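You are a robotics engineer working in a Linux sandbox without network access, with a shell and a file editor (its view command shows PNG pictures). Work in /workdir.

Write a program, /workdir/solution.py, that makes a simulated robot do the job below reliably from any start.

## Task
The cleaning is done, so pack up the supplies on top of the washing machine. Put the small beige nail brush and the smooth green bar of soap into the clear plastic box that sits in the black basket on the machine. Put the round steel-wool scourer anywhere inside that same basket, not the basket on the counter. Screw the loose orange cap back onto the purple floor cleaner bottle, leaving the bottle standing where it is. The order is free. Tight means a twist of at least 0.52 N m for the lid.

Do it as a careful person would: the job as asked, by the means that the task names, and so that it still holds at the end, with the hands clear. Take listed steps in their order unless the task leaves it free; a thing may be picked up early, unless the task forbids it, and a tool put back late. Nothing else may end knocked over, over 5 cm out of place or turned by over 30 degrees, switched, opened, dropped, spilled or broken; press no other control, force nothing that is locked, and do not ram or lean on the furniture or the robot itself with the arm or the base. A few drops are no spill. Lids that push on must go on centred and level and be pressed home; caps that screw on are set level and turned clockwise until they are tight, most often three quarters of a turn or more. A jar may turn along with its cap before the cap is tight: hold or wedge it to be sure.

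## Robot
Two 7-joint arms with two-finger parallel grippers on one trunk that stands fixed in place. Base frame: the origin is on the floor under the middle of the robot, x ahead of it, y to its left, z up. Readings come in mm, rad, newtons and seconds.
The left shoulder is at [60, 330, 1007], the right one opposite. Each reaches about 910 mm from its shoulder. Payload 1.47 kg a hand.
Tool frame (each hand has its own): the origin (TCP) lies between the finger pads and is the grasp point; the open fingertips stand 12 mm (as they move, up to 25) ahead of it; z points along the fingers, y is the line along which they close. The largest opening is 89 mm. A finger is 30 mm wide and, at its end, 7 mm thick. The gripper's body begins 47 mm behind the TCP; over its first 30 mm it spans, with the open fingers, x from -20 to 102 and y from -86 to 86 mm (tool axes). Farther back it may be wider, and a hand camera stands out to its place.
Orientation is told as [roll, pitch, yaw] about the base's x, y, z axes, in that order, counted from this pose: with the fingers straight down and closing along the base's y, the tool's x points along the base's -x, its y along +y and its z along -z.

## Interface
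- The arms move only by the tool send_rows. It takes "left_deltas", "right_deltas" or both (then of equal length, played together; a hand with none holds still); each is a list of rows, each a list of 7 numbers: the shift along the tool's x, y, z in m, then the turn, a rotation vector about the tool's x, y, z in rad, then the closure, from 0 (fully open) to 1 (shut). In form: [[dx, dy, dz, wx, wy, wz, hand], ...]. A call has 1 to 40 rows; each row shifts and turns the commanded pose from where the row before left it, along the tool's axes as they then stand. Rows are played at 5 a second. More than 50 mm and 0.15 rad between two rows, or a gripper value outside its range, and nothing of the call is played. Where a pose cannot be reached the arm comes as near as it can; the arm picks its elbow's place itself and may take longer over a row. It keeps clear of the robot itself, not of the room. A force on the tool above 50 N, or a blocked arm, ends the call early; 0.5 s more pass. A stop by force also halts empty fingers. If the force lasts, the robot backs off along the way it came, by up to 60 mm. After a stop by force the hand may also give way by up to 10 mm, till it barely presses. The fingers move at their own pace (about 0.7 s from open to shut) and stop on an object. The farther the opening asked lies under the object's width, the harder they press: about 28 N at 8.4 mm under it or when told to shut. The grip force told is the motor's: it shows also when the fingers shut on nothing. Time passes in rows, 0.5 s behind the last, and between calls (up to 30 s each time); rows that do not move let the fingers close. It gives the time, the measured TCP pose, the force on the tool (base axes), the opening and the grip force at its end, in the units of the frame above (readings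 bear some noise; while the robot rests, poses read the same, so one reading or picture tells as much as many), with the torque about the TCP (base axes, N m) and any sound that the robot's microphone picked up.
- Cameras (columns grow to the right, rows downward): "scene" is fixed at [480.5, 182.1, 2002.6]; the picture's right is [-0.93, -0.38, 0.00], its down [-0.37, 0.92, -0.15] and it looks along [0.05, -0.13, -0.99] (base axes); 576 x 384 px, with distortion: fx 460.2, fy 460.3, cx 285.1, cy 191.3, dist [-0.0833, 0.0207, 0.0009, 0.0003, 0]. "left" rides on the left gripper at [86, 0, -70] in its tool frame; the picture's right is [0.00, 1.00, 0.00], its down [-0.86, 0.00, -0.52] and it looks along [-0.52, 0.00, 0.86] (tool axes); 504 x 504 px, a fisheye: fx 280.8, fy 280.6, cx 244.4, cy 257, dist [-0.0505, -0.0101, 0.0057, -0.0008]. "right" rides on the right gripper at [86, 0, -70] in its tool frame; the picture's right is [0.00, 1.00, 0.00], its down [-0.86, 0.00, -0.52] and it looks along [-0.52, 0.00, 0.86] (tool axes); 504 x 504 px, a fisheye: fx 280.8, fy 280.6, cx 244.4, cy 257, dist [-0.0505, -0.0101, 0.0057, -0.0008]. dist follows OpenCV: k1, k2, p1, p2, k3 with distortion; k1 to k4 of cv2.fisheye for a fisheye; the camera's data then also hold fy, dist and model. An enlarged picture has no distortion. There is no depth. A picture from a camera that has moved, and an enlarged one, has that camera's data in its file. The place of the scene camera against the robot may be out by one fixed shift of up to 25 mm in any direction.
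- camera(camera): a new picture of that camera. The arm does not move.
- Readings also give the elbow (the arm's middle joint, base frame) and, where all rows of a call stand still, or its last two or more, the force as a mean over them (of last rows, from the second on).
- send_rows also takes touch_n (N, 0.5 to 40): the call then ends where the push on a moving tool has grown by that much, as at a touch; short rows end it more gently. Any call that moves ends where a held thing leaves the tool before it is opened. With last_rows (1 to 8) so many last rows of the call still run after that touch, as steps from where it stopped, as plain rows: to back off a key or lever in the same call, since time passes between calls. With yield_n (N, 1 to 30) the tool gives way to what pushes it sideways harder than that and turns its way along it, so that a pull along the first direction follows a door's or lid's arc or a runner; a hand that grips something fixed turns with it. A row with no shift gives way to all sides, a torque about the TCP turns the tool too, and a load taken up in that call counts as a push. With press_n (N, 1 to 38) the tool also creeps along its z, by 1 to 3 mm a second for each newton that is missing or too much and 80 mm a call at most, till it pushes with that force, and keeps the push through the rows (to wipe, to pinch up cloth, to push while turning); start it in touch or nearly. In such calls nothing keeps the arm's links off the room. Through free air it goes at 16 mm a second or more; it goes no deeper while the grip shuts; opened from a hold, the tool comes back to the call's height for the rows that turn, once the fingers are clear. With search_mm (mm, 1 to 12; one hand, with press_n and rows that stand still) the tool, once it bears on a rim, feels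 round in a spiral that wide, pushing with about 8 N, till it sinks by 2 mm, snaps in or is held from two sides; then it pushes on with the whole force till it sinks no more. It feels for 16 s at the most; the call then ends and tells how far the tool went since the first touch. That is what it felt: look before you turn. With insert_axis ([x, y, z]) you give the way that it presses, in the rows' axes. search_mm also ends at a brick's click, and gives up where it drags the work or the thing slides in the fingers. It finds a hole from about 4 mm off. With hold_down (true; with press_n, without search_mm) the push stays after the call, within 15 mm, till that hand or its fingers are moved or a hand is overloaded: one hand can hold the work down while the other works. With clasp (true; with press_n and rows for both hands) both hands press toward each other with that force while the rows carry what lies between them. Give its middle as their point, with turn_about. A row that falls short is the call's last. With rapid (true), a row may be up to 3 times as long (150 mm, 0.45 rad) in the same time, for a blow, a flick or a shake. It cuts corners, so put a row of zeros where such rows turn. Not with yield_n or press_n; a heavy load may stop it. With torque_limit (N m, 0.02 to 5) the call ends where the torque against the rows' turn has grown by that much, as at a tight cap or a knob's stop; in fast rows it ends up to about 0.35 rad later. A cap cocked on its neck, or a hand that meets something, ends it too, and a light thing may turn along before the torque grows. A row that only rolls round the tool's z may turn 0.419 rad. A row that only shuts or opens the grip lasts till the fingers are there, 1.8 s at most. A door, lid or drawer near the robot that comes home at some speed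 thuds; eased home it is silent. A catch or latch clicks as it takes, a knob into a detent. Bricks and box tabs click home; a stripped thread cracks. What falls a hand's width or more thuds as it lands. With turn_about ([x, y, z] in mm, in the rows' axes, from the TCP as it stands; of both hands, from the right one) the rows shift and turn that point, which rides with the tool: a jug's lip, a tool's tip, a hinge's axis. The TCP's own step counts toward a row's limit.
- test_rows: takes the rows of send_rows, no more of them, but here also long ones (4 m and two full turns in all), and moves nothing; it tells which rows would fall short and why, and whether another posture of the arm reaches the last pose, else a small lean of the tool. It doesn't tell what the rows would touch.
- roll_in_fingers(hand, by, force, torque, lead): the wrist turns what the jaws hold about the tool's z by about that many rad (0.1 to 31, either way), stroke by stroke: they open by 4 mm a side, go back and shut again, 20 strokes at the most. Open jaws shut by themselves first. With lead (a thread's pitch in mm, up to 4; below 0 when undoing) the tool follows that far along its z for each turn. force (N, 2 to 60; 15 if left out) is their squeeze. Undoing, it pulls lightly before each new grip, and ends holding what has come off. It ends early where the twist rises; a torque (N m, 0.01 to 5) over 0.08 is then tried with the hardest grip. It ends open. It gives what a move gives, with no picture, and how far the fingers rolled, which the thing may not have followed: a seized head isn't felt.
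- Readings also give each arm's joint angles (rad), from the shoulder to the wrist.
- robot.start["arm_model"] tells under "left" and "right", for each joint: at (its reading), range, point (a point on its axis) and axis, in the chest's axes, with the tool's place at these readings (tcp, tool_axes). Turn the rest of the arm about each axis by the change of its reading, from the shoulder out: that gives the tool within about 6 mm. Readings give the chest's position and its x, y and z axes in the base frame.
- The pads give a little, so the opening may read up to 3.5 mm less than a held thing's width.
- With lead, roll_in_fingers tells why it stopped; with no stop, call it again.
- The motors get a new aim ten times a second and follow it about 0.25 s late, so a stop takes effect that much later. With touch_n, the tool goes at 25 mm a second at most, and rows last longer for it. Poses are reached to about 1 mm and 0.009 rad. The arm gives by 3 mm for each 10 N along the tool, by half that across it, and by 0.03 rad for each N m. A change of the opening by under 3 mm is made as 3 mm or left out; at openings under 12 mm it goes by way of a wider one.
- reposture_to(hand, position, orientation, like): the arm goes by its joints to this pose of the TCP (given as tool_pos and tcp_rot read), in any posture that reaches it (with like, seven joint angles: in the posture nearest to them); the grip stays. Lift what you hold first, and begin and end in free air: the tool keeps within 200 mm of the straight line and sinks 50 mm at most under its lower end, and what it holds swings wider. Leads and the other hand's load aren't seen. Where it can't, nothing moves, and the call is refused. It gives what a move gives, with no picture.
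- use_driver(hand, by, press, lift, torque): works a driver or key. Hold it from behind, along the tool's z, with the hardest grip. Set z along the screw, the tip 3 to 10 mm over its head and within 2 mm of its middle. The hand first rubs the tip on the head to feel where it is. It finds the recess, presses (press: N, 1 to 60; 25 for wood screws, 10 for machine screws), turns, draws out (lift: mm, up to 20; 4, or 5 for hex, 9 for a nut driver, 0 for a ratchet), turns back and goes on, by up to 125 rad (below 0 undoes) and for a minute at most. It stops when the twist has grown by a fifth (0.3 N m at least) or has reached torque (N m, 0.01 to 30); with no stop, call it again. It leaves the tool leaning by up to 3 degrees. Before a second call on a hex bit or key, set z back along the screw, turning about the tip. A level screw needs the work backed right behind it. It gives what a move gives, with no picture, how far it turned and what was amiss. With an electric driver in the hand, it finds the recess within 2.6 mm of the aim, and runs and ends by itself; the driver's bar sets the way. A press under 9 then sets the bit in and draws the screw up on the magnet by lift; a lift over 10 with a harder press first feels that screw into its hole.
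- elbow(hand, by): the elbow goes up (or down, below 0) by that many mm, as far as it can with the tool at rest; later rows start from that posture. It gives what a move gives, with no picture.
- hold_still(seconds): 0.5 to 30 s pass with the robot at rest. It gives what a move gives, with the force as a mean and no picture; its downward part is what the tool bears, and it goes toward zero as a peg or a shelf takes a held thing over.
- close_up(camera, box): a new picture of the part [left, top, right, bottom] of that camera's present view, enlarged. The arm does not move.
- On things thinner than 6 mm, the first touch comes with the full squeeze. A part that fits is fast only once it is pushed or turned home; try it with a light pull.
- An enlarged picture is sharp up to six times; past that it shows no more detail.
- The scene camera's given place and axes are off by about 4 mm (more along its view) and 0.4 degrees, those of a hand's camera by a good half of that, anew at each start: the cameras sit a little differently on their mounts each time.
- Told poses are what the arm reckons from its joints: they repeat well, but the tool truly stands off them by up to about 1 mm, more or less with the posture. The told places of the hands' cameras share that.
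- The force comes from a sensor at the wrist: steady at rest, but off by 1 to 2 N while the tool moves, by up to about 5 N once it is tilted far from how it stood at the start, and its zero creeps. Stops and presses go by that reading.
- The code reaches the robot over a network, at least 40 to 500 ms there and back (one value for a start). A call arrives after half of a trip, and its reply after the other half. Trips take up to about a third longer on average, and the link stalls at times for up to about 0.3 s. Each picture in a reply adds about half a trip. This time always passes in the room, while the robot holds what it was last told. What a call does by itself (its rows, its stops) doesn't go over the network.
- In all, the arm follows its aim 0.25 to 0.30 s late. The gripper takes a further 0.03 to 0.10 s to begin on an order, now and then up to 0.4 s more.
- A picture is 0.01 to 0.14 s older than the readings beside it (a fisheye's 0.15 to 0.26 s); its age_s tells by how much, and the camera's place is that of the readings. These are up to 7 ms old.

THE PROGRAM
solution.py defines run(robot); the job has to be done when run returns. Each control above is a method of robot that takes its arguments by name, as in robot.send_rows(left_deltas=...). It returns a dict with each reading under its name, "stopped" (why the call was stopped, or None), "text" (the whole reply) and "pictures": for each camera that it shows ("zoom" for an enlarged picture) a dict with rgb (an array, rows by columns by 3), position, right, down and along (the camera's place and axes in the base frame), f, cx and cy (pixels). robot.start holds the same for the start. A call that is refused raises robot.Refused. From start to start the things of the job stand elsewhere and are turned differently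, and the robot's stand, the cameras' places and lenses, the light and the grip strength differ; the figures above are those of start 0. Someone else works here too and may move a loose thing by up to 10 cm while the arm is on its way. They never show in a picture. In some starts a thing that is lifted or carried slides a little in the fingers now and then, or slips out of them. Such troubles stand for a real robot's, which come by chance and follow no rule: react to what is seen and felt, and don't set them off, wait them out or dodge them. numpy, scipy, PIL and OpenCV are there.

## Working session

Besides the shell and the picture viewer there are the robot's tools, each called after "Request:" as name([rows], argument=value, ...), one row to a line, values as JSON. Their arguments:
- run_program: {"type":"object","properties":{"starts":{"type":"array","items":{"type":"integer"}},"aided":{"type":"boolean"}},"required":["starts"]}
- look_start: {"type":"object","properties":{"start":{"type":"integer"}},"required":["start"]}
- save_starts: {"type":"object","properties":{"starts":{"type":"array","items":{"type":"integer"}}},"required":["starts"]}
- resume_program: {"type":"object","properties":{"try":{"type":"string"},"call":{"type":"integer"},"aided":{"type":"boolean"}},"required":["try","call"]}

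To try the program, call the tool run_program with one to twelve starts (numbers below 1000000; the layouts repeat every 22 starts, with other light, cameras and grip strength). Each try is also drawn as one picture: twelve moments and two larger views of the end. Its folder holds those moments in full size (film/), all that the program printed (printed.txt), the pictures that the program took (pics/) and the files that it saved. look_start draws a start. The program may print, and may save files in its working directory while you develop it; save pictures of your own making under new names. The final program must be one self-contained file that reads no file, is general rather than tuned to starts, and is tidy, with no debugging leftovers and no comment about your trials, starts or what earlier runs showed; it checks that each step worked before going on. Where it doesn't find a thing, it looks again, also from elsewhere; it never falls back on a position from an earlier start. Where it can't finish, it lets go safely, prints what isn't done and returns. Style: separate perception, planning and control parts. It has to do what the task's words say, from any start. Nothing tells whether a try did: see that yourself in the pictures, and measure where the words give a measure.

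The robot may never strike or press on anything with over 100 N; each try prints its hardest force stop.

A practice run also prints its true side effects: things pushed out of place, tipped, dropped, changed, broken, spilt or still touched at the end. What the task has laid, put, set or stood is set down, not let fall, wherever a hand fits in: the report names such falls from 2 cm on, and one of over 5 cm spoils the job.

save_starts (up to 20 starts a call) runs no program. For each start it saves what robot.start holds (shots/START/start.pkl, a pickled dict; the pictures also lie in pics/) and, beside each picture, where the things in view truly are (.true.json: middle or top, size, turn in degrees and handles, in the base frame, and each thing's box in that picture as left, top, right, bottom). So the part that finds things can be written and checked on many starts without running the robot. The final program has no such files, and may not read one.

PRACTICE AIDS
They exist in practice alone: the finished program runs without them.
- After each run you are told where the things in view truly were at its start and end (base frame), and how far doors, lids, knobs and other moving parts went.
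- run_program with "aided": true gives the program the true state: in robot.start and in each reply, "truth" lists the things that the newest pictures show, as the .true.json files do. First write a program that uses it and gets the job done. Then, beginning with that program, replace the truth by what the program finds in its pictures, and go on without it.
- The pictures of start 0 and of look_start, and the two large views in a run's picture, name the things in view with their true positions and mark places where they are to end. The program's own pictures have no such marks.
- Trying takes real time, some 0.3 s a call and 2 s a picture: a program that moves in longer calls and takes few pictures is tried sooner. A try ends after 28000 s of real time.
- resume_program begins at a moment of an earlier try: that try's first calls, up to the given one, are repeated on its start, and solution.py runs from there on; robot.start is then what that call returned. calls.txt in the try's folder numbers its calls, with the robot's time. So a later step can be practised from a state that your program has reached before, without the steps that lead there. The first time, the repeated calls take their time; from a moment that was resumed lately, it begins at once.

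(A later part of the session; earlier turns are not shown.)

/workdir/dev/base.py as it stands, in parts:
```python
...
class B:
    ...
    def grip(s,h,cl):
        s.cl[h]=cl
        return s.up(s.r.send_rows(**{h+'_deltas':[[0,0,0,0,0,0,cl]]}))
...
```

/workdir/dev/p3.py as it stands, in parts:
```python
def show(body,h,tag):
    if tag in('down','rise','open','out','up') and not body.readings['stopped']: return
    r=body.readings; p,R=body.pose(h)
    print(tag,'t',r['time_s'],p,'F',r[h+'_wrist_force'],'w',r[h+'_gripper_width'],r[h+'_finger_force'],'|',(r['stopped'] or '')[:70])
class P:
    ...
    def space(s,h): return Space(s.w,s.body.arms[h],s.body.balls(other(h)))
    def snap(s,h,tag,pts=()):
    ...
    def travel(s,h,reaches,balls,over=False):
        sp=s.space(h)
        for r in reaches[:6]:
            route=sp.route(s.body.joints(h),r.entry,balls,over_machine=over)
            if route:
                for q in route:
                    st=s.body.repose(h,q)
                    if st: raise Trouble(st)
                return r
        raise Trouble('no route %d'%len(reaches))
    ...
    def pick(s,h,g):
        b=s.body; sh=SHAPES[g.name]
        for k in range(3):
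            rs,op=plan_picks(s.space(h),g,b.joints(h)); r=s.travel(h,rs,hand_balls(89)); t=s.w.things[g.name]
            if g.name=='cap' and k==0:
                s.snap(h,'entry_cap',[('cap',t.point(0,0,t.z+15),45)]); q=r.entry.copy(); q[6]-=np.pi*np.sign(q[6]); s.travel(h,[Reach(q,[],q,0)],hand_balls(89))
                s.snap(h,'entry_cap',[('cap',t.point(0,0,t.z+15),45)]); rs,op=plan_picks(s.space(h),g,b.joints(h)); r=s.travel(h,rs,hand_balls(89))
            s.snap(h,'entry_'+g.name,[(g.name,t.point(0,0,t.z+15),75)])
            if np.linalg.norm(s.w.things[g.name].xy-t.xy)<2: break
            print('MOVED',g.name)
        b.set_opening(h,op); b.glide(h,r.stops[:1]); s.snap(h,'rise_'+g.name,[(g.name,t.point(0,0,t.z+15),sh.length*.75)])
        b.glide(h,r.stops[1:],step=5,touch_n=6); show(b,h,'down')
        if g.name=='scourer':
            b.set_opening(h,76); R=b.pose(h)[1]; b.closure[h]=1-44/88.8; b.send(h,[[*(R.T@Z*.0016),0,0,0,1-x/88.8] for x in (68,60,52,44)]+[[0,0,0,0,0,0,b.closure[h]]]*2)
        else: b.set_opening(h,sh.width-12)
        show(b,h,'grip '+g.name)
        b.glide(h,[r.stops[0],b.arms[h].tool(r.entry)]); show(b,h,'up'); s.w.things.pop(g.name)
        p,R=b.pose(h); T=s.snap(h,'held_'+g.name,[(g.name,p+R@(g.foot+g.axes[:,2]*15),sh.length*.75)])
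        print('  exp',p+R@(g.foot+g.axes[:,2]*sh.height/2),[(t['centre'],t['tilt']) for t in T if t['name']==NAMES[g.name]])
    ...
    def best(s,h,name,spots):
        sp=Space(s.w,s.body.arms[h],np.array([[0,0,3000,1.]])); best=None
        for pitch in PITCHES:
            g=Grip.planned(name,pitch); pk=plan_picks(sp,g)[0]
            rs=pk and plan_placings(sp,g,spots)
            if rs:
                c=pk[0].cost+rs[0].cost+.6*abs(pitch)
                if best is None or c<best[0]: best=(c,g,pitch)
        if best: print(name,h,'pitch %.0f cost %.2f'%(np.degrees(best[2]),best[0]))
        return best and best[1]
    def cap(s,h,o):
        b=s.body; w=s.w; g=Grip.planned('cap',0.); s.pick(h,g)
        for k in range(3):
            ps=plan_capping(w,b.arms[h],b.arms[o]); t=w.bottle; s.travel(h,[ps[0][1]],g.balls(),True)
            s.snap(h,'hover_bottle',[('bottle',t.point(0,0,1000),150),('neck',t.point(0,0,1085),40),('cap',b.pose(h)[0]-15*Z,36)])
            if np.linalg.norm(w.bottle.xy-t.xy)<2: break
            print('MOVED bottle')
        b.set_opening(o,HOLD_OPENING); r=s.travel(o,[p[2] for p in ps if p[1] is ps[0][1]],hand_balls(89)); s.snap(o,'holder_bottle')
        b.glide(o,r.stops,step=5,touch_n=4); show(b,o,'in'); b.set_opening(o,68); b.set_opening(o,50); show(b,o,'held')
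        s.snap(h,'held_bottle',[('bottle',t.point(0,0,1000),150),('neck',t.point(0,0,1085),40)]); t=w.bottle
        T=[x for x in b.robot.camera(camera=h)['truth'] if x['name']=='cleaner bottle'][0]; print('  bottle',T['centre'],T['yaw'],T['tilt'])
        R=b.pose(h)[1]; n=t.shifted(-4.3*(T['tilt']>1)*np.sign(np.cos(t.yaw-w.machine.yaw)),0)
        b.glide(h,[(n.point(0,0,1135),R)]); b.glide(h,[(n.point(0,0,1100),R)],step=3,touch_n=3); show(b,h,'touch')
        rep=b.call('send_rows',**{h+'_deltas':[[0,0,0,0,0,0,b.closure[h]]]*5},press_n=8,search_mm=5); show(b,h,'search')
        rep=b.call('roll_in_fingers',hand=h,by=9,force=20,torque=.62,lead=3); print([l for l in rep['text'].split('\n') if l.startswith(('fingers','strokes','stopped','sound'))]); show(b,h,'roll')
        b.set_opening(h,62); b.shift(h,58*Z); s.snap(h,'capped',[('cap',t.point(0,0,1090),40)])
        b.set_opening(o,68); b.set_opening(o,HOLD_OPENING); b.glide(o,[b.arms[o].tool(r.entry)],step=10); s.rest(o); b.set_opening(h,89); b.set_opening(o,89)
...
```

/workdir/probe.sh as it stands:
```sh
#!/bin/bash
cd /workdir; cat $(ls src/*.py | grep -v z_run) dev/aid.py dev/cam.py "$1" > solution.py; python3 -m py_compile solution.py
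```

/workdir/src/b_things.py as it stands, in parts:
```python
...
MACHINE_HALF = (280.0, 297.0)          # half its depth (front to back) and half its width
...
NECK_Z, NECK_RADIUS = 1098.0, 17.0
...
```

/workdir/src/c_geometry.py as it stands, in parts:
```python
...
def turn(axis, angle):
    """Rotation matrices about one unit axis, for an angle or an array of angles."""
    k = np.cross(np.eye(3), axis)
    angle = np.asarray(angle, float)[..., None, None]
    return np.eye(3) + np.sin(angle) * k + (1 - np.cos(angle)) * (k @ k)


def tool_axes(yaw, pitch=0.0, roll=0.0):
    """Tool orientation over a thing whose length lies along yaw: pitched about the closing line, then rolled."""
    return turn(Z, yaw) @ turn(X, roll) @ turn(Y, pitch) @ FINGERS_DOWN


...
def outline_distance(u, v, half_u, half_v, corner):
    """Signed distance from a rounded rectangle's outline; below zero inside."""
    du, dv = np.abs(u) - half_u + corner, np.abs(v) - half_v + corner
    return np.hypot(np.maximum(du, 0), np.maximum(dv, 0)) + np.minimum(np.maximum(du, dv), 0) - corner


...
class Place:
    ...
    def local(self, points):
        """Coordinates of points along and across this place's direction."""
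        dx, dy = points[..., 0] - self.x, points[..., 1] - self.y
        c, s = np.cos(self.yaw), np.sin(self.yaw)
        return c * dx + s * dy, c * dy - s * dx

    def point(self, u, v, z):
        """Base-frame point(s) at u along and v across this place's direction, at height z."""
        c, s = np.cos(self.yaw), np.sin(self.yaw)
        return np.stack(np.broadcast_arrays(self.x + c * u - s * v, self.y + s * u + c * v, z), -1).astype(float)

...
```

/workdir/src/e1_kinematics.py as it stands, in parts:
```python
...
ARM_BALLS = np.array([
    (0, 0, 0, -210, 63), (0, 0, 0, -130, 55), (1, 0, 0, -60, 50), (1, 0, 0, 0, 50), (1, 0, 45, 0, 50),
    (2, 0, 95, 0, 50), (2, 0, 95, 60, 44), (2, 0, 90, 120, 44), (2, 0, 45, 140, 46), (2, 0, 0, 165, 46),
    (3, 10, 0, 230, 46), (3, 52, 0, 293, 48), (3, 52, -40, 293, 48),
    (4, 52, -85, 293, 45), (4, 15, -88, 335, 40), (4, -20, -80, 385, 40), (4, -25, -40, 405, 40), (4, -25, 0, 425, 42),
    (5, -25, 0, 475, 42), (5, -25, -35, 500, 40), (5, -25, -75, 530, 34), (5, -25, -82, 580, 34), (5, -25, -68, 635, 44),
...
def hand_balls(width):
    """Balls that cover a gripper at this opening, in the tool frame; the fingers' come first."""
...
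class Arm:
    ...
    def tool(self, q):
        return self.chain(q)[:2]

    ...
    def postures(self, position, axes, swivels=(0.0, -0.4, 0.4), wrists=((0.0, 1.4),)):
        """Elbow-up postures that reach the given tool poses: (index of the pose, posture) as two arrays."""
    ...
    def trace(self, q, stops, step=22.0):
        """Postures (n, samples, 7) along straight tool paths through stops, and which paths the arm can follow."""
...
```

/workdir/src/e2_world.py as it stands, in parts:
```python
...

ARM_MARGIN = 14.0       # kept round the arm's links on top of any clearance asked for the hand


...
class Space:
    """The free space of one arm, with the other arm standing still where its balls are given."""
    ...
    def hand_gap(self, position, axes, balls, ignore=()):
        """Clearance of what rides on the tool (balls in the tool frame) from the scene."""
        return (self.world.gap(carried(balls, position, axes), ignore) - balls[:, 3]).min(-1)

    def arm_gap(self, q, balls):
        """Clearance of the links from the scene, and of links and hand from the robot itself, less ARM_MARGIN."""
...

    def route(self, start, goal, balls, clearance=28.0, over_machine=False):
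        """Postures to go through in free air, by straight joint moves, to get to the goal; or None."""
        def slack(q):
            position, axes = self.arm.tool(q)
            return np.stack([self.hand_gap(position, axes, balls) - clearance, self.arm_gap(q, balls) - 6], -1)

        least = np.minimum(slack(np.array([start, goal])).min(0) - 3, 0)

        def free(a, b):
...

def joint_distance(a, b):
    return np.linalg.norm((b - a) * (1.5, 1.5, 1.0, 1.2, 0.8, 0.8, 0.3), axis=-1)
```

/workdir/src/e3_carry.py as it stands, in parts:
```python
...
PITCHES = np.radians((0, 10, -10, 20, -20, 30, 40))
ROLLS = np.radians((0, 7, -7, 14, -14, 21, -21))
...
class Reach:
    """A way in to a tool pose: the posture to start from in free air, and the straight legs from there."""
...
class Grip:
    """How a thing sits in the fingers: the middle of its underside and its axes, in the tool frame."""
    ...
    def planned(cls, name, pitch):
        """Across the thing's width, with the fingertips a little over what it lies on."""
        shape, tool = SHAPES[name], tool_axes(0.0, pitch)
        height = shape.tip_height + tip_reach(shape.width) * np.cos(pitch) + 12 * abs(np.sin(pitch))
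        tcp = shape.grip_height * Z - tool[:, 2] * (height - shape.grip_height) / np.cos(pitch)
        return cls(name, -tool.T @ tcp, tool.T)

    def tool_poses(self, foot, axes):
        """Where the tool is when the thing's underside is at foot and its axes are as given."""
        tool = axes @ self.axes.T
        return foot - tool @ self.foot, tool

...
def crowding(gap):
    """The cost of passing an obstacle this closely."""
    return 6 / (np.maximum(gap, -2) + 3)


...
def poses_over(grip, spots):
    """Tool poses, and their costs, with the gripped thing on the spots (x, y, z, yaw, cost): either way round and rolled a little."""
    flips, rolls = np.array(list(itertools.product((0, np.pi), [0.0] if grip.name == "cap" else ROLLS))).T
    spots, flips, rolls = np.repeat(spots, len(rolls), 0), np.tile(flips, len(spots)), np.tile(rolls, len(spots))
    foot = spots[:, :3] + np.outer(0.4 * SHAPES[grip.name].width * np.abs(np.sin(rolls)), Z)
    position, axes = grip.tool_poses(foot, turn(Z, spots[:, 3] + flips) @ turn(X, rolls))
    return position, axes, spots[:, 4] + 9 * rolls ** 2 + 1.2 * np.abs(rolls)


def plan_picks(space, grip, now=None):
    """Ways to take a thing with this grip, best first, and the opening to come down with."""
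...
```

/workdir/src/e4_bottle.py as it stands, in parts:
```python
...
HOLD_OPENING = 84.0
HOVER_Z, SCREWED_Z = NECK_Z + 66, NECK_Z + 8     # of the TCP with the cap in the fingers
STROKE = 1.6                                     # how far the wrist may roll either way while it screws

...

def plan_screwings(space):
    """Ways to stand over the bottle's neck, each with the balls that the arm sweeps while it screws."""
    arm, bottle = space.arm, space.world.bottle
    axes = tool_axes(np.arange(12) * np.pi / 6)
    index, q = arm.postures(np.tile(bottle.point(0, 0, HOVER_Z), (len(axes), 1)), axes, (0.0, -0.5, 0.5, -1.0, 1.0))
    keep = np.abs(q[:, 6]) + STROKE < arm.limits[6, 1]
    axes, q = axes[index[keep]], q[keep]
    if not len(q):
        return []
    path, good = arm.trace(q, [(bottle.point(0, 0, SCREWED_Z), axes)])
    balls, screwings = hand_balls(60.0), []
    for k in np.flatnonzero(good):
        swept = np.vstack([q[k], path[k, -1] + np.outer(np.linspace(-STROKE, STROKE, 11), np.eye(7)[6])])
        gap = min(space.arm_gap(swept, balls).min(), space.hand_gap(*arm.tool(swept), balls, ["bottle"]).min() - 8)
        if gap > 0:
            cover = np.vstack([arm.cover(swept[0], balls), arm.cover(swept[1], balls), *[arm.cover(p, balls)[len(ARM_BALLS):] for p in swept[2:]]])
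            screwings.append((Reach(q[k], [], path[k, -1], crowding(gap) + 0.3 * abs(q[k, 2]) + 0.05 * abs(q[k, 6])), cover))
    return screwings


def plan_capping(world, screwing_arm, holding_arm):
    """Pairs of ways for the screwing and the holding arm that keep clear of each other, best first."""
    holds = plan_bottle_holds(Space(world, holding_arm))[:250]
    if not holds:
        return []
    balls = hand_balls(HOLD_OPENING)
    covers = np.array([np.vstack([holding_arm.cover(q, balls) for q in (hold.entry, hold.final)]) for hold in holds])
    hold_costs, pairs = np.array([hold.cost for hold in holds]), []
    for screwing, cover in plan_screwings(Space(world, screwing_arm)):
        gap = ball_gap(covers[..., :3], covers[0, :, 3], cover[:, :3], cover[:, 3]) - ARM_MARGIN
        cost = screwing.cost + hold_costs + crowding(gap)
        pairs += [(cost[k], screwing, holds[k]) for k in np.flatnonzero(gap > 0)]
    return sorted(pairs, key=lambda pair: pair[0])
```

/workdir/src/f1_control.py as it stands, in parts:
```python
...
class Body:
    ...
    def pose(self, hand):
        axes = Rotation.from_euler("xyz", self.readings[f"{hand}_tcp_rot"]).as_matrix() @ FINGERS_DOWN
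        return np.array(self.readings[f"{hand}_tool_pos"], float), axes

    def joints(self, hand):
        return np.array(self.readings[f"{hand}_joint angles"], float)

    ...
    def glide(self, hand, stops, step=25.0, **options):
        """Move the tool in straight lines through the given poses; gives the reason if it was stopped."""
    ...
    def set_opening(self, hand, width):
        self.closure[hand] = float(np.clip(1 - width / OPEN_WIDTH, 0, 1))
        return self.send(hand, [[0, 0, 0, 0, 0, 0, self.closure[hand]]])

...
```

```bash
cd /workdir
python3 - <<'E'
p='/workdir/src/e3_carry.py'; s=open(p).read()
s=s.replace('itertools.product((0, np.pi), [0.0] if grip.name == "cap" else ROLLS)','itertools.product((0, np.pi), ROLLS)')
open(p,'w').write(s)
p='/workdir/src/e4_bottle.py'; s=open(p).read()
a=s.index('def plan_screwings'); b=s.index('def plan_capping')
s=s[:a]+'''def plan_screwings(space, grip):
    """Ways to hold the cap over the bottle's neck, each with the balls that the arm sweeps to seat it and screw it on."""
    arm, bottle = space.arm, space.world.bottle
    yaws = np.arange(12) * np.pi / 6
    position, axes = grip.tool_poses(bottle.point(0, 0, NECK_Z + CAP_HOVER), turn(Z, yaws))
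    index, q = arm.postures(position, axes, (0.0, -0.5, 0.5, -1.0, 1.0))
    keep = np.abs(q[:, 6]) + STROKE + 0.2 < arm.limits[6, 1]
    index, q = index[keep], q[keep]
    if not len(q):
        return []
    seated = position[index] - (CAP_HOVER + CAP_SINK) * Z
    path, good = arm.trace(q, [(seated, axes[index]), (bottle.point(0, 0, SCREWING_Z), tool_axes(yaws[index]))], step=40.0)
    balls, screwings = hand_balls(60.0), []
    for k in np.flatnonzero(good):
        strokes = path[k, -1] + np.outer(np.linspace(-STROKE, STROKE, 11), np.eye(7)[6])
        swept = np.vstack([path[k, ::2], strokes])
        gap = min(space.arm_gap(swept, balls).min(), space.hand_gap(*arm.tool(swept), balls, ["bottle"]).min() - 8)
        if gap > 0:
            cover = np.vstack([arm.cover(p, balls) for p in (q[k], path[k, 2], path[k, -1])]
                              + [arm.cover(p, balls)[len(ARM_BALLS):] for p in strokes])
            screwings.append((Reach(q[k], [], path[k, -1], crowding(gap) + 0.3 * abs(q[k, 2]) + 0.05 * abs(q[k, 6])), cover))
    return screwings


'''+s[b:]
s=s.replace('def plan_capping(world, screwing_arm, holding_arm)','def plan_capping(world, grip, screwing_arm, holding_arm)').replace('plan_screwings(Space(world, screwing_arm))','plan_screwings(Space(world, screwing_arm), grip)')
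s=s.replace('''HOVER_Z, SCREWED_Z = NECK_Z + 66, NECK_Z + 8     # of the TCP with the cap in the fingers
STROKE = 1.6                                     # how''','''CAP_HOVER, CAP_SINK = 38.0, 17.0    # the cap's edge over the neck while the hand looks, and under it once it is seated
SCREWING_Z = NECK_Z + 12            # height of the TCP
STROKE = 1.6                        # how''')
open(p,'w').write(s)
p='/workdir/dev/p3.py'; s=open(p).read()
a=s.index("            if g.name=='cap' and k==0:"); b=s.index("            s.snap(h,'entry_'+g.name")
s=s[:a]+s[b:]
s=s.replace("g=Grip.planned('cap',0.); s.pick(h,g)","""c=[]
        for pitch in PITCHES:
            g=Grip.planned('cap',pitch); rs=plan_picks(s.space(h),g)[0]
            if rs: c.append((rs[0].cost+2*abs(pitch),pitch,g))
        c,pitch,g=min(c,key=lambda x:x[0]); print('cap pitch %.0f cost %.2f'%(np.degrees(pitch),c)); s.pick(h,g)""")
s=s.replace("plan_capping(w,b.arms[h]","plan_capping(w,g,b.arms[h]")
s=s.replace("b.glide(h,[(n.point(0,0,1135),R)]); b.glide(h,[(n.point(0,0,1100),R)],step=3,touch_n=3)","b.glide(h,[(n.point(0,0,1104)-R@g.foot,R)]); b.glide(h,[(n.point(0,0,1075)-R@g.foot,R)],step=3,touch_n=3)")
s=s.replace("press_n=8,search_mm=5); show(b,h,'search')","""press_n=8,search_mm=5,insert_axis=list(map(float,-R[2]))); show(b,h,'search'); p,R=b.pose(h); f=p+R@g.foot; print('  foot',f,[l for l in rep['text'].split('\\n') if 'first touch' in l])
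        s.snap(h,'seated',[('cap',f+12*Z,36)]); b.set_opening(h,56); R=tool_axes(np.arctan2(-R[0,1],R[1,1])); b.glide(h,[(np.array([f[0],f[1],SCREWING_Z]),R)],step=4)
        s.snap(h,'centred',[('cap',f+12*Z,36)])""")
open(p,'w').write(s)
E
./probe.sh dev/p3.py; for i in $(seq 0 21); do python3 dev/fake.py $i 2>&1 | grep -E "pitch|====|cpu|Error|Trouble|FAKE|line" | cut -c1-200 | tr '\n' ' '; echo; done
```

```text
===== 0 cap pitch -20 cost 1.21 soap left pitch 0 cost 1.72 brush left pitch 30 cost 3.26 scourer left pitch 0 cost 1.80 cpu 9 calls 136 
===== 1 cap pitch -10 cost 0.81   File "/workdir/dev/fake.py", line 44, in <module>     print('=====',n); f=Fake(n); t=time.time(); S.run(f); print('cpu %.0f calls %d'%(time.time()-t,f.t))   File "/workdir/solution.py", line 961, in run   File "/workdir/solution.py", line 945, in cap   File "/workdir/solution.py", line 893, in travel     raise Trouble('no route %d'%len(reaches)) solution.Trouble: no route 34 
===== 2 cap pitch -20 cost 1.18 soap left pitch 20 cost 2.39 brush right pitch 0 cost 7.25 brush left pitch 20 cost 2.25 scourer left pitch -10 cost 2.44 cpu 12 calls 161 
===== 3 cap pitch -20 cost 1.10 soap left pitch 20 cost 1.99 brush left pitch 20 cost 5.75 scourer left pitch 0 cost 2.30 cpu 8 calls 135 
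===== 4 cap pitch -20 cost 1.20 soap left pitch 0 cost 1.93 brush left pitch 30 cost 5.62 scourer left pitch 10 cost 1.96 cpu 9 calls 135 
===== 5 cap pitch -20 cost 1.19 soap left pitch 10 cost 2.32 brush right pitch 0 cost 8.92 brush left pitch 20 cost 2.00 scourer left pitch 10 cost 2.52 cpu 10 calls 161 
===== 6 cap pitch -20 cost 1.21 soap left pitch 20 cost 2.71 brush right pitch 0 cost 7.15 brush left pitch 10 cost 1.49 scourer left pitch 30 cost 2.58 cpu 11 calls 162 
===== 7 cap pitch -10 cost 0.70 soap left pitch 0 cost 1.81 brush left pitch 20 cost 5.64 scourer left pitch 10 cost 2.46 cpu 8 calls 135 
===== 8 cap pitch -10 cost 0.81   File "/workdir/dev/fake.py", line 44, in <module>     print('=====',n); f=Fake(n); t=time.time(); S.run(f); print('cpu %.0f calls %d'%(time.time()-t,f.t))   File "/workdir/solution.py", line 961, in run   File "/workdir/solution.py", line 945, in cap   File "/workdir/solution.py", line 893, in travel     raise Trouble('no route %d'%len(reaches)) solution.Trouble: no route 129 
===== 9 cap pitch -10 cost 0.82   File "/workdir/dev/fake.py", line 44, in <module>     print('=====',n); f=Fake(n); t=time.time(); S.run(f); print('cpu %.0f calls %d'%(time.time()-t,f.t))   File "/workdir/solution.py", line 961, in run   File "/workdir/solution.py", line 945, in cap   File "/workdir/solution.py", line 893, in travel     raise Trouble('no route %d'%len(reaches)) solution.Trouble: no route 129 
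===== 10 cap pitch -10 cost 0.77   File "/workdir/dev/fake.py", line 44, in <module>     print('=====',n); f=Fake(n); t=time.time(); S.run(f); print('cpu %.0f calls %d'%(time.time()-t,f.t))   File "/workdir/solution.py", line 961, in run   File "/workdir/solution.py", line 945, in cap   File "/workdir/solution.py", line 893, in travel     raise Trouble('no route %d'%len(reaches)) solution.Trouble: no route 14 
===== 11 cap pitch -10 cost 0.81   File "/workdir/dev/fake.py", line 44, in <module>     print('=====',n); f=Fake(n); t=time.time(); S.run(f); print('cpu %.0f calls %d'%(time.time()-t,f.t))   File "/workdir/solution.py", line 961, in run   File "/workdir/solution.py", line 945, in cap   File "/workdir/solution.py", line 893, in travel     raise Trouble('no route %d'%len(reaches)) solution.Trouble: no route 34 
===== 12 cap pitch -20 cost 1.14   File "/workdir/dev/fake.py", line 44, in <module>     print('=====',n); f=Fake(n); t=time.time(); S.run(f); print('cpu %.0f calls %d'%(time.time()-t,f.t))   File "/workdir/solution.py", line 961, in run   File "/workdir/solution.py", line 945, in cap   File "/workdir/solution.py", line 893, in travel     raise Trouble('no route %d'%len(reaches)) solution.Trouble: no route 70 
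===== 13 cap pitch -10 cost 0.80   File "/workdir/dev/fake.py", line 44, in <module>     print('=====',n); f=Fake(n); t=time.time(); S.run(f); print('cpu %.0f calls %d'%(time.time()-t,f.t))   File "/workdir/solution.py", line 961, in run   File "/workdir/solution.py", line 945, in cap   File "/workdir/solution.py", line 893, in travel     raise Trouble('no route %d'%len(reaches)) solution.Trouble: no route 34 
===== 14 cap pitch -10 cost 0.83   File "/workdir/dev/fake.py", line 44, in <module>     print('=====',n); f=Fake(n); t=time.time(); S.run(f); print('cpu %.0f calls %d'%(time.time()-t,f.t))   File "/workdir/solution.py", line 961, in run   File "/workdir/solution.py", line 945, in cap   File "/workdir/solution.py", line 893, in travel     raise Trouble('no route %d'%len(reaches)) solution.Trouble: no route 34 
===== 15 cap pitch -10 cost 0.75 soap left pitch 10 cost 1.79 brush left pitch 20 cost 5.83 scourer left pitch 0 cost 2.34 cpu 9 calls 135 
===== 16 cap pitch -10 cost 0.81   File "/workdir/dev/fake.py", line 44, in <module>     print('=====',n); f=Fake(n); t=time.time(); S.run(f); print('cpu %.0f calls %d'%(time.time()-t,f.t))   File "/workdir/solution.py", line 961, in run   File "/workdir/solution.py", line 945, in cap   File "/workdir/solution.py", line 893, in travel     raise Trouble('no route %d'%len(reaches)) solution.Trouble: no route 57 
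===== 17 cap pitch -20 cost 1.11 soap left pitch 20 cost 2.89 brush right pitch 0 cost 7.24 brush left pitch 10 cost 1.55 scourer left pitch 30 cost 2.57 cpu 10 calls 162 
===== 18 cap pitch 0 cost 0.42 soap left pitch 20 cost 2.93 brush right pitch 0 cost 8.85 brush left pitch 20 cost 1.92 scourer left pitch 40 cost 3.21 cpu 11 calls 162 
===== 19 cap pitch -10 cost 0.81   File "/workdir/dev/fake.py", line 44, in <module>     print('=====',n); f=Fake(n); t=time.time(); S.run(f); print('cpu %.0f calls %d'%(time.time()-t,f.t))   File "/workdir/solution.py", line 961, in run   File "/workdir/solution.py", line 945, in cap   File "/workdir/solution.py", line 893, in travel     raise Trouble('no route %d'%len(reaches)) solution.Trouble: no route 57 
===== 20 cap pitch -10 cost 0.71 soap left pitch 20 cost 2.36 brush right pitch 0 cost 7.28 brush left pitch 20 cost 2.33 scourer left pitch 20 cost 2.38 cpu 11 calls 162 
===== 21 cap pitch 0 cost 0.32 soap right pitch 0 cost 1.81 brush right pitch 10 cost 1.55 scourer right pitch 0 cost 2.20 cpu 10 calls 135 
```

```bash
cd /workdir; python3 - <<'E'
p='/workdir/src/e2_world.py'; s=open(p).read()
a=s.index('    def route(self'); b=s.index('def joint_distance')
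s=s[:a]+'''
class Router:
    """Finds straight joint moves through free air from one posture to another."""

    def __init__(self, space, start, goal, balls, over_machine):
        self.space, self.balls, self.over_machine = space, balls, over_machine
        self.ends = np.array([start, goal])
        self.end_slack = self.slack(self.ends)

    def slack(self, q):
        """Room to spare for the hand, for the links, and before a load would hang beyond the machine's edge."""
        position, axes = self.space.arm.tool(q)
        inside = -outline_distance(*self.space.world.machine.local(position), *MACHINE_HALF, 30.0)
        return np.stack([self.space.hand_gap(position, axes, self.balls) - HAND_MARGIN, self.space.arm_gap(q, self.balls) - 6,
                         inside - 30 if self.over_machine else np.zeros(len(q))], -1)

    def clear(self, q):
        """Which postures are free; next to an end that is itself tight, less room will do."""
        least = self.end_slack[:, None] + 25 * joint_distance(self.ends[:, None], q)[..., None]
        return np.all(self.slack(q) >= np.minimum(least.min(0), 0) - 3, -1)

    def line(self, a, b):
        return np.linspace(a, b, int(np.ceil(np.abs(b - a) @ (700, 700, 450, 500, 280, 280, 110) / 22)) + 2)

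    def free(self, a, b):
        q = self.line(a, b)
        return bool(self.clear(q[::6]).all() and self.clear(q).all())

    def route(self, attempts=250):
        """The postures to go through after the start, or None. Two trees are grown until they meet."""
        start, goal = self.ends
        if self.free(start, goal):
            return [goal]
        random = np.random.default_rng(0)
        trees = [[[start]], [[goal]]]       # each node is the way to it from its tree's root
        for attempt in range(attempts):
            tree, other = trees[attempt % 2], trees[1 - attempt % 2]
            target = start + random.uniform(-0.1, 1.1, 7) * (goal - start) + random.normal(size=7) * (0.4, 0.4, 0.3, 0.5, 0.4, 0.4, 0.5)
            target = np.clip(target, *self.space.arm.limits.T)
            way = min(tree, key=lambda way: joint_distance(way[-1], target))
            q = self.line(way[-1], target)[:50]
            steps = np.argmin(np.r_[self.clear(q), False]) * 3 // 4
            if steps < 2:
                continue
            way = way + [q[steps]]
            tree.append(way)
            link = min(other, key=lambda link: joint_distance(link[-1], way[-1]))
            if self.free(way[-1], link[-1]):
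                return self.shortened(link + way[::-1] if attempt % 2 else way + link[::-1])
        return None

    def shortened(self, way):
        """The same way without the postures that can be left out."""
        at, kept = 0, []
        while at < len(way) - 1:
            at = next(k for k in range(len(way) - 1, at, -1) if k == at + 1 or self.free(way[at], way[k]))
            kept.append(way[at])
        return kept


'''+s[b:]
s=s.replace('''ARM_MARGIN = 14.0       # kept round the arm's links on top of any clearance asked for the hand
''','''ARM_MARGIN = 14.0       # always kept round the arm's links
HAND_MARGIN = 30.0      # kept round the hand and its load on moves through free air
''')
open(p,'w').write(s)
p='/workdir/dev/p3.py'; s=open(p).read()
s=s.replace("route=sp.route(s.body.joints(h),r.entry,balls,over_machine=over)","t=_time.time(); route=Router(sp,s.body.joints(h),r.entry,balls,over).route()\n            if not route or len(route)>1: print('route',h,route and len(route),'%.1fs'%(_time.time()-t))")
open(p,'w').write(s)
E
./probe.sh dev/p3.py; for i in $(seq 0 21); do python3 dev/fake.py $i 2>&1 | grep -E "route|====|cpu|Error|Trouble|FAKE|line" | cut -c1-200 | tr '\n' ' '; echo; done
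```

```text
===== 0 route left 2 0.0s route right 2 0.1s route right 3 0.1s route left 2 0.0s route left 2 0.0s route left 2 0.0s route left 2 0.0s route left 2 0.0s cpu 8 calls 137 
===== 1 route left 2 0.0s route right 2 0.0s route right 2 0.2s route left 2 0.0s route left 2 0.0s route left 2 0.0s route left 2 0.0s route left 2 0.0s cpu 8 calls 136 
===== 2 route left 2 0.0s route right 2 0.1s route right 2 0.1s route left 2 0.0s route right 2 0.0s route right 2 0.1s route left 2 0.0s route left 2 0.0s route left 2 0.0s cpu 11 calls 161 
===== 3 route left 2 0.0s route right 3 0.0s route right 2 0.1s route left 2 0.0s route left 2 0.0s route left 2 0.0s route left 2 0.0s route left 2 0.0s cpu 8 calls 136 
===== 4 route left 3 0.1s route right 2 0.0s route right 2 0.1s route left 2 0.0s route left 2 0.0s route left 2 0.0s route left 2 0.0s route left 2 0.0s cpu 9 calls 136 
===== 5 route left 2 0.0s route right 2 0.1s route right 2 0.1s route left 2 0.0s route right 2 0.0s route right 2 0.0s route left 2 0.0s route left 2 0.0s route left 2 0.0s cpu 10 calls 161 
===== 6 route left 2 0.0s route right 2 0.1s route right 2 0.1s route left 2 0.0s route right 2 0.0s route right 2 0.1s route left 2 0.0s route left 2 0.0s route left 2 0.0s cpu 11 calls 162 
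===== 7 route left 2 0.0s route right 2 0.0s route right 2 0.1s route left 2 0.0s route left 2 0.0s route left 2 0.0s route left 2 0.0s route left 2 0.0s cpu 7 calls 135 
===== 8 route left 2 0.0s route right 2 0.0s route right 2 0.2s route left 2 0.0s route right 2 0.0s route right 2 0.0s route left 2 0.0s route left 2 0.0s route left 2 0.0s route left 2 0.0s cpu 11 calls 162 
===== 9 route left 2 0.0s route right 2 0.0s route right 2 0.2s route left 2 0.0s route right 2 0.0s route right 2 0.1s route left 2 0.0s route left 2 0.0s route left 2 0.0s route left 2 0.0s cpu 11 calls 162 
===== 10 route left 2 0.0s route right 2 0.0s route right 2 0.2s route left 2 0.0s route left 2 0.0s route left 2 0.0s route left 2 0.0s route left 2 0.0s cpu 8 calls 136 
===== 11 route left 2 0.1s route right 2 0.0s route right 2 0.2s route left 2 0.0s route left 2 0.0s route left 2 0.0s route left 2 0.0s route left 2 0.0s cpu 7 calls 135 
===== 12 route left 2 0.0s route right 2 0.0s route right 2 0.1s route left 2 0.0s route right 2 0.0s route right 2 0.1s route left 2 0.0s route left 2 0.0s route left 2 0.0s cpu 11 calls 162 
===== 13 route left 2 0.0s route right 2 0.0s route right 2 0.2s route left 2 0.0s route left 2 0.0s route left 2 0.0s route left 2 0.0s cpu 9 calls 134 
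===== 14 route left 2 0.1s route right 2 0.0s route right 2 0.2s route left 2 0.0s route left 2 0.0s route left 2 0.0s route left 2 0.0s route left 2 0.0s cpu 8 calls 136 
===== 15 route left 2 0.1s route right 3 0.1s route right 2 0.1s route left 2 0.0s route left 2 0.0s route left 2 0.0s route left 2 0.0s route left 2 0.0s cpu 8 calls 136 
===== 16 route left 2 0.0s route right 2 0.0s route right 2 0.2s route left 2 0.0s route left 2 0.0s route right 2 0.0s route right 2 0.1s route left 2 0.0s route left 2 0.0s route left 2 0.0s cpu 11 calls 162 
===== 17 route left 2 0.0s route right 2 0.0s route right 2 0.1s route left 2 0.0s route right 2 0.0s route right 2 0.1s route left 2 0.0s route left 2 0.0s route left 2 0.0s cpu 10 calls 161 
===== 18 route left 2 0.0s route right 3 0.0s route right 2 0.1s route left 2 0.0s route right 2 0.0s route right 2 0.1s route left 2 0.0s route left 2 0.0s route left 2 0.0s route left 2 0.0s cpu 10 calls 163 
===== 19 route left 2 0.0s route right 2 0.0s route right 2 0.2s route left 2 0.0s route left 2 0.0s route right 2 0.0s route right 2 0.1s route left 2 0.0s route left 2 0.0s route left 2 0.0s route left 2 0.0s cpu 10 calls 164 
===== 20 route left 2 0.0s route right 2 0.0s route right 2 0.1s route left 2 0.0s route right 2 0.0s route right 2 0.1s route left 2 0.0s route left 2 0.0s route left 2 0.0s cpu 10 calls 161 
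===== 21 route right 2 0.0s route left 5 0.2s route left 2 0.1s route right 2 0.0s route right 2 0.0s route right 2 0.0s route right 2 0.0s cpu 9 calls 137 
```

```bash
cd /workdir; python3 - <<'E'
p='/workdir/src/e2_world.py'; s=open(p).read()
a=s.index('    def route(self'); b=s.index('def joint_distance')
s=s[:a]+'''    def route(self):
        """The postures to go through after the start, or None."""
        start, goal = self.ends
        if self.free(start, goal):
            return self.legs([start, goal])
        ways = [self.shortened(way) for way in itertools.islice(self.ways(), 12)]
        return self.legs(min(ways, key=lambda way: joint_distance(way[:-1], way[1:]).sum())) if ways else None

    def ways(self, attempts=300):
        """Grow a tree of free moves from each end, and yield a way whenever the trees meet."""
        start, goal = self.ends
        random = np.random.default_rng(0)
        trees = [[[start]], [[goal]]]       # each node is the way to it from its tree's root
        for attempt in range(attempts):
            tree, other = trees[attempt % 2], trees[1 - attempt % 2]
            target = start + random.uniform(-0.1, 1.1, 7) * (goal - start) + random.normal(size=7) * (0.3, 0.3, 0.2, 0.4, 0.3, 0.3, 0.4)
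            target = np.clip(target, *self.space.arm.limits.T)
            way = min(tree, key=lambda way: joint_distance(way[-1], target))
            q = self.line(way[-1], target)[:50]
            steps = np.argmin(np.r_[self.clear(q), False]) * 3 // 4
            if steps >= 2:
                way = way + [q[steps]]
                tree.append(way)
                link = min(other, key=lambda link: joint_distance(link[-1], way[-1]))
                if self.free(way[-1], link[-1]):
                    yield link + way[::-1] if attempt % 2 else way + link[::-1]

    def shortened(self, way):
        """The same way without the postures that can be left out."""
        kept = [0]
        while kept[-1] < len(way) - 1:
            at = kept[-1]
            kept.append(next(k for k in range(len(way) - 1, at, -1) if k == at + 1 or self.free(way[at], way[k])))
        return np.array(way)[kept]

    def legs(self, way):
        """The way's postures after the first, with more put in where the tool would bow or dip more than the arm allows."""
        postures = []
        for a, b in zip(way[:-1], way[1:]):
            tool = self.space.arm.tool(np.linspace(a, b, 12))[0]
            bow = np.linalg.norm(tool - np.linspace(tool[0], tool[-1], 12), axis=1).max()
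            dip = tool[[0, -1], 2].min() - tool[:, 2].min()
            postures += self.legs([a, (a + b) / 2, b]) if bow > 130 or dip > 30 else [b]
        return postures


'''+s[b:]
open(p,'w').write(s)
p='/workdir/dev/p3.py'; s=open(p).read()
s=s.replace("if not route or len(route)>1: print","if not route or len(route)>3: print")
open(p,'w').write(s)
E
./probe.sh dev/p3.py; for i in 1 21; do python3 dev/fake.py $i 2>&1 | grep -E "route|====|cpu|Error|Trouble|FAKE|line" | cut -c1-200 | tr '\n' ' '; echo; done
```

```text
===== 1 cpu 11 calls 138 
===== 21 route left 4 1.2s cpu 13 calls 137 
```

Request:
run_program(starts=[45,52,61], aided=true)

```text
start 45: the program ran to its end; ended at 216 s after 139 calls; force stops 0; side effects: none; picture: runs/011_start45/film.png
truly, at the start (base frame, mm): nail brush middle [690.0, -210.0, 867.0], turned 90.0 degrees; clear box top [713.0, 96.0, 858.0], turned -143.0 degrees; bar of soap middle [439.0, -212.0, 867.0], turned 92.0 degrees; steel scourer middle [388.0, -30.0, 867.0], turned 33.0 degrees; spare basket middle [700.0, 116.0, 923.0], turned -143.0 degrees; cleaner bottle middle [394.0, 190.0, 975.0], turned 0.0 degrees
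truly, at the end (base frame, mm): nail brush middle [746.0, 113.0, 875.0], turned 171.0 degrees; bar of soap middle [683.0, 73.0, 873.0], turned 127.0 degrees; steel scourer middle [697.0, 83.0, 908.0], turned 160.0 degrees; spare basket middle [700.0, 116.0, 923.0], turned -143.0 degrees; cleaner bottle middle [396.0, 190.0, 974.0], turned 0.0 degrees; lid middle [396.0, 190.0, 1090.0], turned -173.0 degrees
truly, parts that move: washer power button slides from 0 (shut) to 2 (open) mm: -0 at the start, -0 to -0 on the way, -0 at the end; washer start button slides from 0 (shut) to 2 (open) mm: -0 at the start, -0 to -0 on the way, -0 at the end; washing machine lid turns from 0 (shut) to 98 (open) degrees: -0 at the start, -0 to -0 on the way, -0 at the end
cap pitch -10 cost 0.81
grip cap t 14.9 [400.4  56.6 881.8] F [0.2, 0.0, 0.5] w 39.6 28.1 | 
  exp [399.86  60.14 966.54] [([400.0, 60.0, 967.0], 0)]
in t 35.4 [364.1 189.9 961. ] F [-1.0, -0.3, 0.4] w 84.0 0.1 | stopped in row 16 (right hand): the force on the tool changed by as mu
held t 37.7 [363.9 190.  961.2] F [-0.8, 0.2, 0.3] w 58.8 23.9 | 
  bottle [394.0, 190.0, 975.0] 0.0 2
touch t 42.1 [ 393.1  190.3 1113.2] F [-0.8, 0.6, 0.7] w 39.6 27.9 | stopped in row 9 (left hand): the force on the tool changed by as much
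search t 59.3 [ 389.   191.1 1113.1] F [4.6, 0.4, 7.2] w 39.6 27.9 | 
  foot [ 386.27  191.35 1081.11] ['the left tool went since the first touch: [-4.0, 1.0, 0.1]']
['fingers rolled: 4.485', 'strokes: 4', 'stopped: the twist at the wrist rose to the torque asked for']
roll t 90.6 [ 392.2  191.5 1102.7] F [0.3, 0.2, 0.0] w 59.6 0.1 | the twist at the wrist rose to the torque asked for
soap left pitch 20 cost 1.97
grip soap t 118.0 [ 438.  -206.7  880.9] F [0.0, -0.3, 0.7] w 54.4 24.8 | 
  exp [ 438.2  -211.47  969.48] [([438.0, -211.0, 972.0], 5)]
touch t 132.3 [681.1  77.9 887.5] F [0.2, 0.0, -0.9] w 54.4 24.9 | stopped in row 25 (left hand): the force on the tool changed by as muc
  over plan [ 0.48 -0.78 -3.58]
  plan [681.05  71.93 860.78] [([683.0, 73.0, 873.0], 11)]
brush left pitch 20 cost 5.76
grip brush t 150.4 [ 676.8 -203.6  891.3] F [0.7, 0.4, 1.9] w 38.4 27.8 | 
  exp [ 666.83 -195.71  975.28] [([667.0, -197.0, 971.0], 6)]
touch t 167.8 [739.1 116.2 903.9] F [0.1, 0.3, 0.1] w 38.4 27.9 | stopped in row 22 (left hand): the force on the tool changed by as muc
  over plan [0.8  0.91 7.65]
  plan [744.16 114.47 858.  ] [([746.0, 113.0, 875.0], 0)]
scourer left pitch 0 cost 2.33
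grip scourer t 190.7 [387.9 -29.7 882.7] F [0.5, 0.0, -0.4] w 48.0 11.0 | 
  exp [388.1  -29.67 971.82] [([389.0, -30.0, 965.0], 0)]
touch t 205.9 [693.7  83.4 921.1] F [0.2, 0.0, 0.6] w 47.2 10.0 | stopped in row 24 (left hand): the force on the tool changed by as muc
  over plan [-0.34 -0.2   2.99]
  plan [697.03  83.96 893.61] [([697.0, 83.0, 908.0], 5)]

start 52: the program ran to its end; ended at 260 s after 167 calls; force stops 0; side effects: none; picture: runs/011_start52/film.png
truly, at the start (base frame, mm): nail brush middle [790.0, -210.0, 867.0], turned 90.0 degrees; clear box top [780.0, 249.0, 858.0], turned 74.0 degrees; bar of soap middle [539.0, -211.0, 867.0], turned 92.0 degrees; steel scourer middle [503.0, -51.0, 867.0], turned -144.0 degrees; spare basket middle [802.0, 240.0, 923.0], turned 74.0 degrees; cleaner bottle middle [494.0, 190.0, 975.0], turned 0.0 degrees
truly, at the end (base frame, mm): nail brush middle [793.0, 286.0, 875.0], turned -154.0 degrees; bar of soap middle [770.0, 211.0, 873.0], turned 165.0 degrees; steel scourer middle [774.0, 227.0, 905.0], turned -175.0 degrees; spare basket middle [802.0, 240.0, 923.0], turned 74.0 degrees; cleaner bottle middle [494.0, 191.0, 974.0], turned 1.0 degrees; lid middle [494.0, 191.0, 1090.0], turned 160.0 degrees; first louvre pane middle [275.0, 588.0, 1424.0], turned to 0.0 degrees (shut 0.0, open 55.0); second louvre pane middle [275.0, 588.0, 1492.0], turned to 0.0 degrees (shut 0.0, open 55.0)
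truly, parts that move: washer power button slides from 0 (shut) to 2 (open) mm: -0 at the start, -0 to -0 on the way, -0 at the end; washer start button slides from 0 (shut) to 2 (open) mm: -0 at the start, -0 to -0 on the way, -0 at the end; washing machine lid turns from 0 (shut) to 98 (open) degrees: -0 at the start, -0 to -0 on the way, -0 at the end; washer water valve turns from 0 (shut) to 90 (open) degrees: -0 at the start, -0 to -0 on the way, -0 at the end; first louvre pane turns from 0 (shut) to 55 (open) degrees: 0 at the start, 0 to 0 on the way, 0 at the end; second louvre pane turns from 0 (shut) to 55 (open) degrees: 0 at the start, 0 to 0 on the way, 0 at the end
cap pitch -10 cost 0.81
grip cap t 14.8 [499.7  56.9 881.2] F [-0.2, 0.0, 0.6] w 39.6 28.3 | 
  exp [499.6   59.8  967.84] [([500.0, 60.0, 969.0], 0)]
in t 38.5 [478.6 189.4 985.3] F [-0.7, 0.1, 0.1] w 84.0 0.0 | 
held t 41.4 [477.7 190.4 985.5] F [-0.8, -0.5, 0.4] w 60.0 27.7 | 
  bottle [494.0, 191.0, 975.0] 0.0 2
touch t 45.8 [ 492.6  189.8 1112.8] F [-0.5, 0.4, 0.5] w 39.6 27.9 | stopped in row 10 (left hand): the force on the tool changed by as muc
search t 63.1 [ 491.   191.2 1112.6] F [3.2, -1.5, 7.2] w 39.6 27.5 | 
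  foot [ 488.9   193.08 1080.61] ['the left tool went since the first touch: [-1.6, 1.3, 0.0]']
['fingers rolled: 4.241', 'strokes: 4', 'stopped: the twist at the wrist rose to the torque asked for']
roll t 93.5 [ 491.8  192.3 1103.4] F [0.0, 0.0, 0.2] w 59.5 0.0 | the twist at the wrist rose to the torque asked for
route right 4 0.7s
soap left pitch 10 cost 2.19
grip soap t 122.4 [ 538.9 -208.2  880.5] F [-0.6, 0.0, 0.2] w 54.7 26.2 | 
  exp [ 523.84 -193.37  969.86] [([524.0, -194.0, 971.0], 4)]
touch t 137.1 [768.6 216.1 888.5] F [-0.2, 0.1, 0.2] w 54.7 25.7 | stopped in row 25 (left hand): the force on the tool changed by as muc
  over plan [ 1.09  1.39 -1.55]
  plan [768.97 210.55 860.78] [([771.0, 214.0, 873.0], 11)]
brush right pitch -10 cost 8.89
grip brush t 159.9 [ 782.1 -206.8  891.2] F [0.2, -0.1, 1.3] w 37.7 28.2 | 
  exp [ 762.93 -213.63  975.26] [([762.0, -214.0, 971.0], 5)]
touch t 170.7 [687.4 -42.9 894. ] F [0.2, 0.3, 0.4] w 37.7 28.2 | stopped in row 17 (right hand): the force on the tool changed by as mu
  over plan [0.1  0.1  6.66]
  plan [690. -43. 850.] [([692.0, -45.0, 867.0], 0)]
brush left pitch 20 cost 1.95
grip brush t 197.6 [685.7 -45.6 888.6] F [-0.4, 0.4, 0.7] w 36.0 28.0 | 
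  exp [691.58 -44.65 971.07] [([692.0, -45.0, 971.0], 1)]
touch t 212.4 [788.4 280.5 896.7] F [-0.2, 0.3, 0.9] w 36.0 27.8 | stopped in row 25 (left hand): the force on the tool changed by as muc
  over plan [-0.2   0.86  0.45]
  plan [793.77 282.5  858.  ] [([794.0, 284.0, 875.0], 0)]
scourer left pitch 10 cost 2.44
grip scourer t 234.5 [502.  -51.8 882.1] F [-0.1, 0.4, 0.0] w 48.0 13.5 | 
  exp [502.14 -50.92 972.9 ] [([503.0, -51.0, 969.0], 0)]
touch t 250.6 [771.9 231.  919.1] F [-0.6, 0.4, 1.2] w 48.0 10.7 | stopped in row 24 (left hand): the force on the tool changed by as muc
  over plan [-0.91  1.2   2.6 ]
  plan [774.49 229.77 890.  ] [([774.0, 227.0, 905.0], 1)]

start 61: the program ran to its end; ended at 269 s after 164 calls; force stops 0; side effects: none; picture: runs/011_start61/film.png
truly, at the start (base frame, mm): nail brush middle [740.0, -210.0, 867.0], turned 90.0 degrees; clear box top [759.0, 124.0, 858.0], turned -26.0 degrees; bar of soap middle [489.0, -211.0, 868.0], turned 92.0 degrees; steel scourer middle [452.0, -70.0, 869.0], turned 171.0 degrees; spare basket middle [746.0, 103.0, 923.0], turned -26.0 degrees; cleaner bottle middle [451.0, 159.0, 974.0], turned 120.0 degrees; lid middle [450.0, 60.0, 862.0], turned 0.0 degrees
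truly, at the end (base frame, mm): nail brush middle [723.0, 148.0, 875.0], turned -152.0 degrees; clear box top [759.0, 124.0, 858.0], turned -26.0 degrees; bar of soap middle [798.0, 103.0, 873.0], turned -133.0 degrees; steel scourer middle [786.0, 113.0, 903.0], turned 143.0 degrees; spare basket middle [746.0, 103.0, 923.0], turned -26.0 degrees; cleaner bottle middle [450.0, 159.0, 974.0], turned 115.0 degrees; lid middle [450.0, 159.0, 1090.0], turned -146.0 degrees
truly, parts that move: washer power button slides from 0 (shut) to 2 (open) mm: -0 at the start, -0 to -0 on the way, -0 at the end; washer start button slides from 0 (shut) to 2 (open) mm: -0 at the start, -0 to -0 on the way, -0 at the end; washing machine lid turns from 0 (shut) to 98 (open) degrees: -0 at the start, -0 to -0 on the way, -0 at the end; first louvre pane turns from 0 (shut) to 55 (open) degrees: 0 at the start, 0 to 0 on the way, 0 at the end; second louvre pane turns from 0 (shut) to 55 (open) degrees: 0 at the start, 0 to 0 on the way, 0 at the end; louvre lever turns from 0 (shut) to 55 (open) degrees: 0 at the start, 0 to 0 on the way, 0 at the end; fourth louvre pane turns from 0 (shut) to 55 (open) degrees: 0 at the start, 0 to 0 on the way, 0 at the end
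cap pitch -20 cost 1.11
grip cap t 17.8 [446.9  54.9 881.8] F [-0.4, 0.1, 0.0] w 39.3 27.8 | 
  exp [449.93  60.36 967.41] [([449.0, 60.0, 969.0], 1)]
in t 36.9 [ 455.4  144.3 1006. ] F [0.3, 0.4, -0.3] w 84.0 0.1 | 
held t 39.5 [ 456.4  143.8 1006.5] F [1.8, 0.2, 0.5] w 62.8 27.9 | 
  bottle [451.0, 159.0, 974.0] 120.0 0
touch t 43.9 [ 458.   158.8 1129.7] F [0.1, 0.3, 0.5] w 39.3 27.7 | stopped in row 5 (left hand): the force on the tool changed by as much
search t 62.2 [ 455.2  164.1 1112.9] F [3.7, -4.4, 9.1] w 39.7 28.1 | 
  foot [ 448.72  164.11 1079.94] ['the left tool went since the first touch: [-2.5, 5.1, 1.0]']
['fingers rolled: 4.468', 'strokes: 4', 'stopped: the twist at the wrist rose to the torque asked for']
roll t 94.2 [ 452.   159.3 1104.4] F [-0.1, 0.1, -0.1] w 58.4 0.1 | the twist at the wrist rose to the torque asked for
soap left pitch 20 cost 2.89
grip soap t 121.0 [ 488.2 -205.   881.8] F [-0.3, -0.5, 2.4] w 54.4 23.7 | 
  exp [ 489.19 -210.82  969.66] [([488.0, -212.0, 971.0], 5)]
touch t 139.2 [789.  105.5 891.5] F [-0.4, 0.2, -0.6] w 54.0 22.6 | stopped in row 25 (left hand): the force on the tool changed by as muc
  over plan [-0.26  0.21 -1.64]
  plan [798.55 104.71 863.52] [([798.0, 105.0, 873.0], 0)]
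brush right pitch 0 cost 7.25
grip brush t 164.5 [ 739.7 -210.   886.3] F [-0.2, 0.1, -0.1] w 35.9 27.2 | 
  exp [ 717.41 -213.97  972.76] [([717.0, -214.0, 972.0], 5)]
touch t 175.7 [ 614.8 -117.5  894. ] F [0.3, 0.1, 0.3] w 35.9 27.4 | stopped in row 16 (right hand): the force on the tool changed by as mu
  over plan [-0.2   0.5   8.37]
  plan [ 615. -118.  850.] [([614.0, -118.0, 870.0], 4)]
brush left pitch 10 cost 1.50
grip brush t 200.1 [ 612.2 -116.1  886.7] F [-0.2, -0.2, -0.3] w 35.9 27.7 | 
  exp [ 613.85 -117.86  971.36] [([614.0, -119.0, 976.0], 4)]
touch t 216.8 [727.7 138.5 894.5] F [-0.5, 0.2, 0.1] w 35.9 28.3 | stopped in row 25 (left hand): the force on the tool changed by as muc
  over plan [ 0.02  1.35 -0.84]
  plan [730.24 138.03 858.  ] [([730.0, 139.0, 875.0], 0)]
scourer left pitch 30 cost 2.55
grip scourer t 241.8 [449.5 -75.4 884.7] F [-0.4, 0.1, -0.6] w 50.0 13.5 | 
  exp [451.68 -70.27 972.43] [([452.0, -69.0, 970.0], 3)]
touch t 258.2 [779.8 109.2 917.9] F [-0.3, 0.1, 0.5] w 48.3 11.8 | stopped in row 26 (left hand): the force on the tool changed by as muc
  over plan [ 1.18 -0.86 -3.81]
  plan [785.96 110.85 893.61] [([786.0, 113.0, 903.0], 11)]
```

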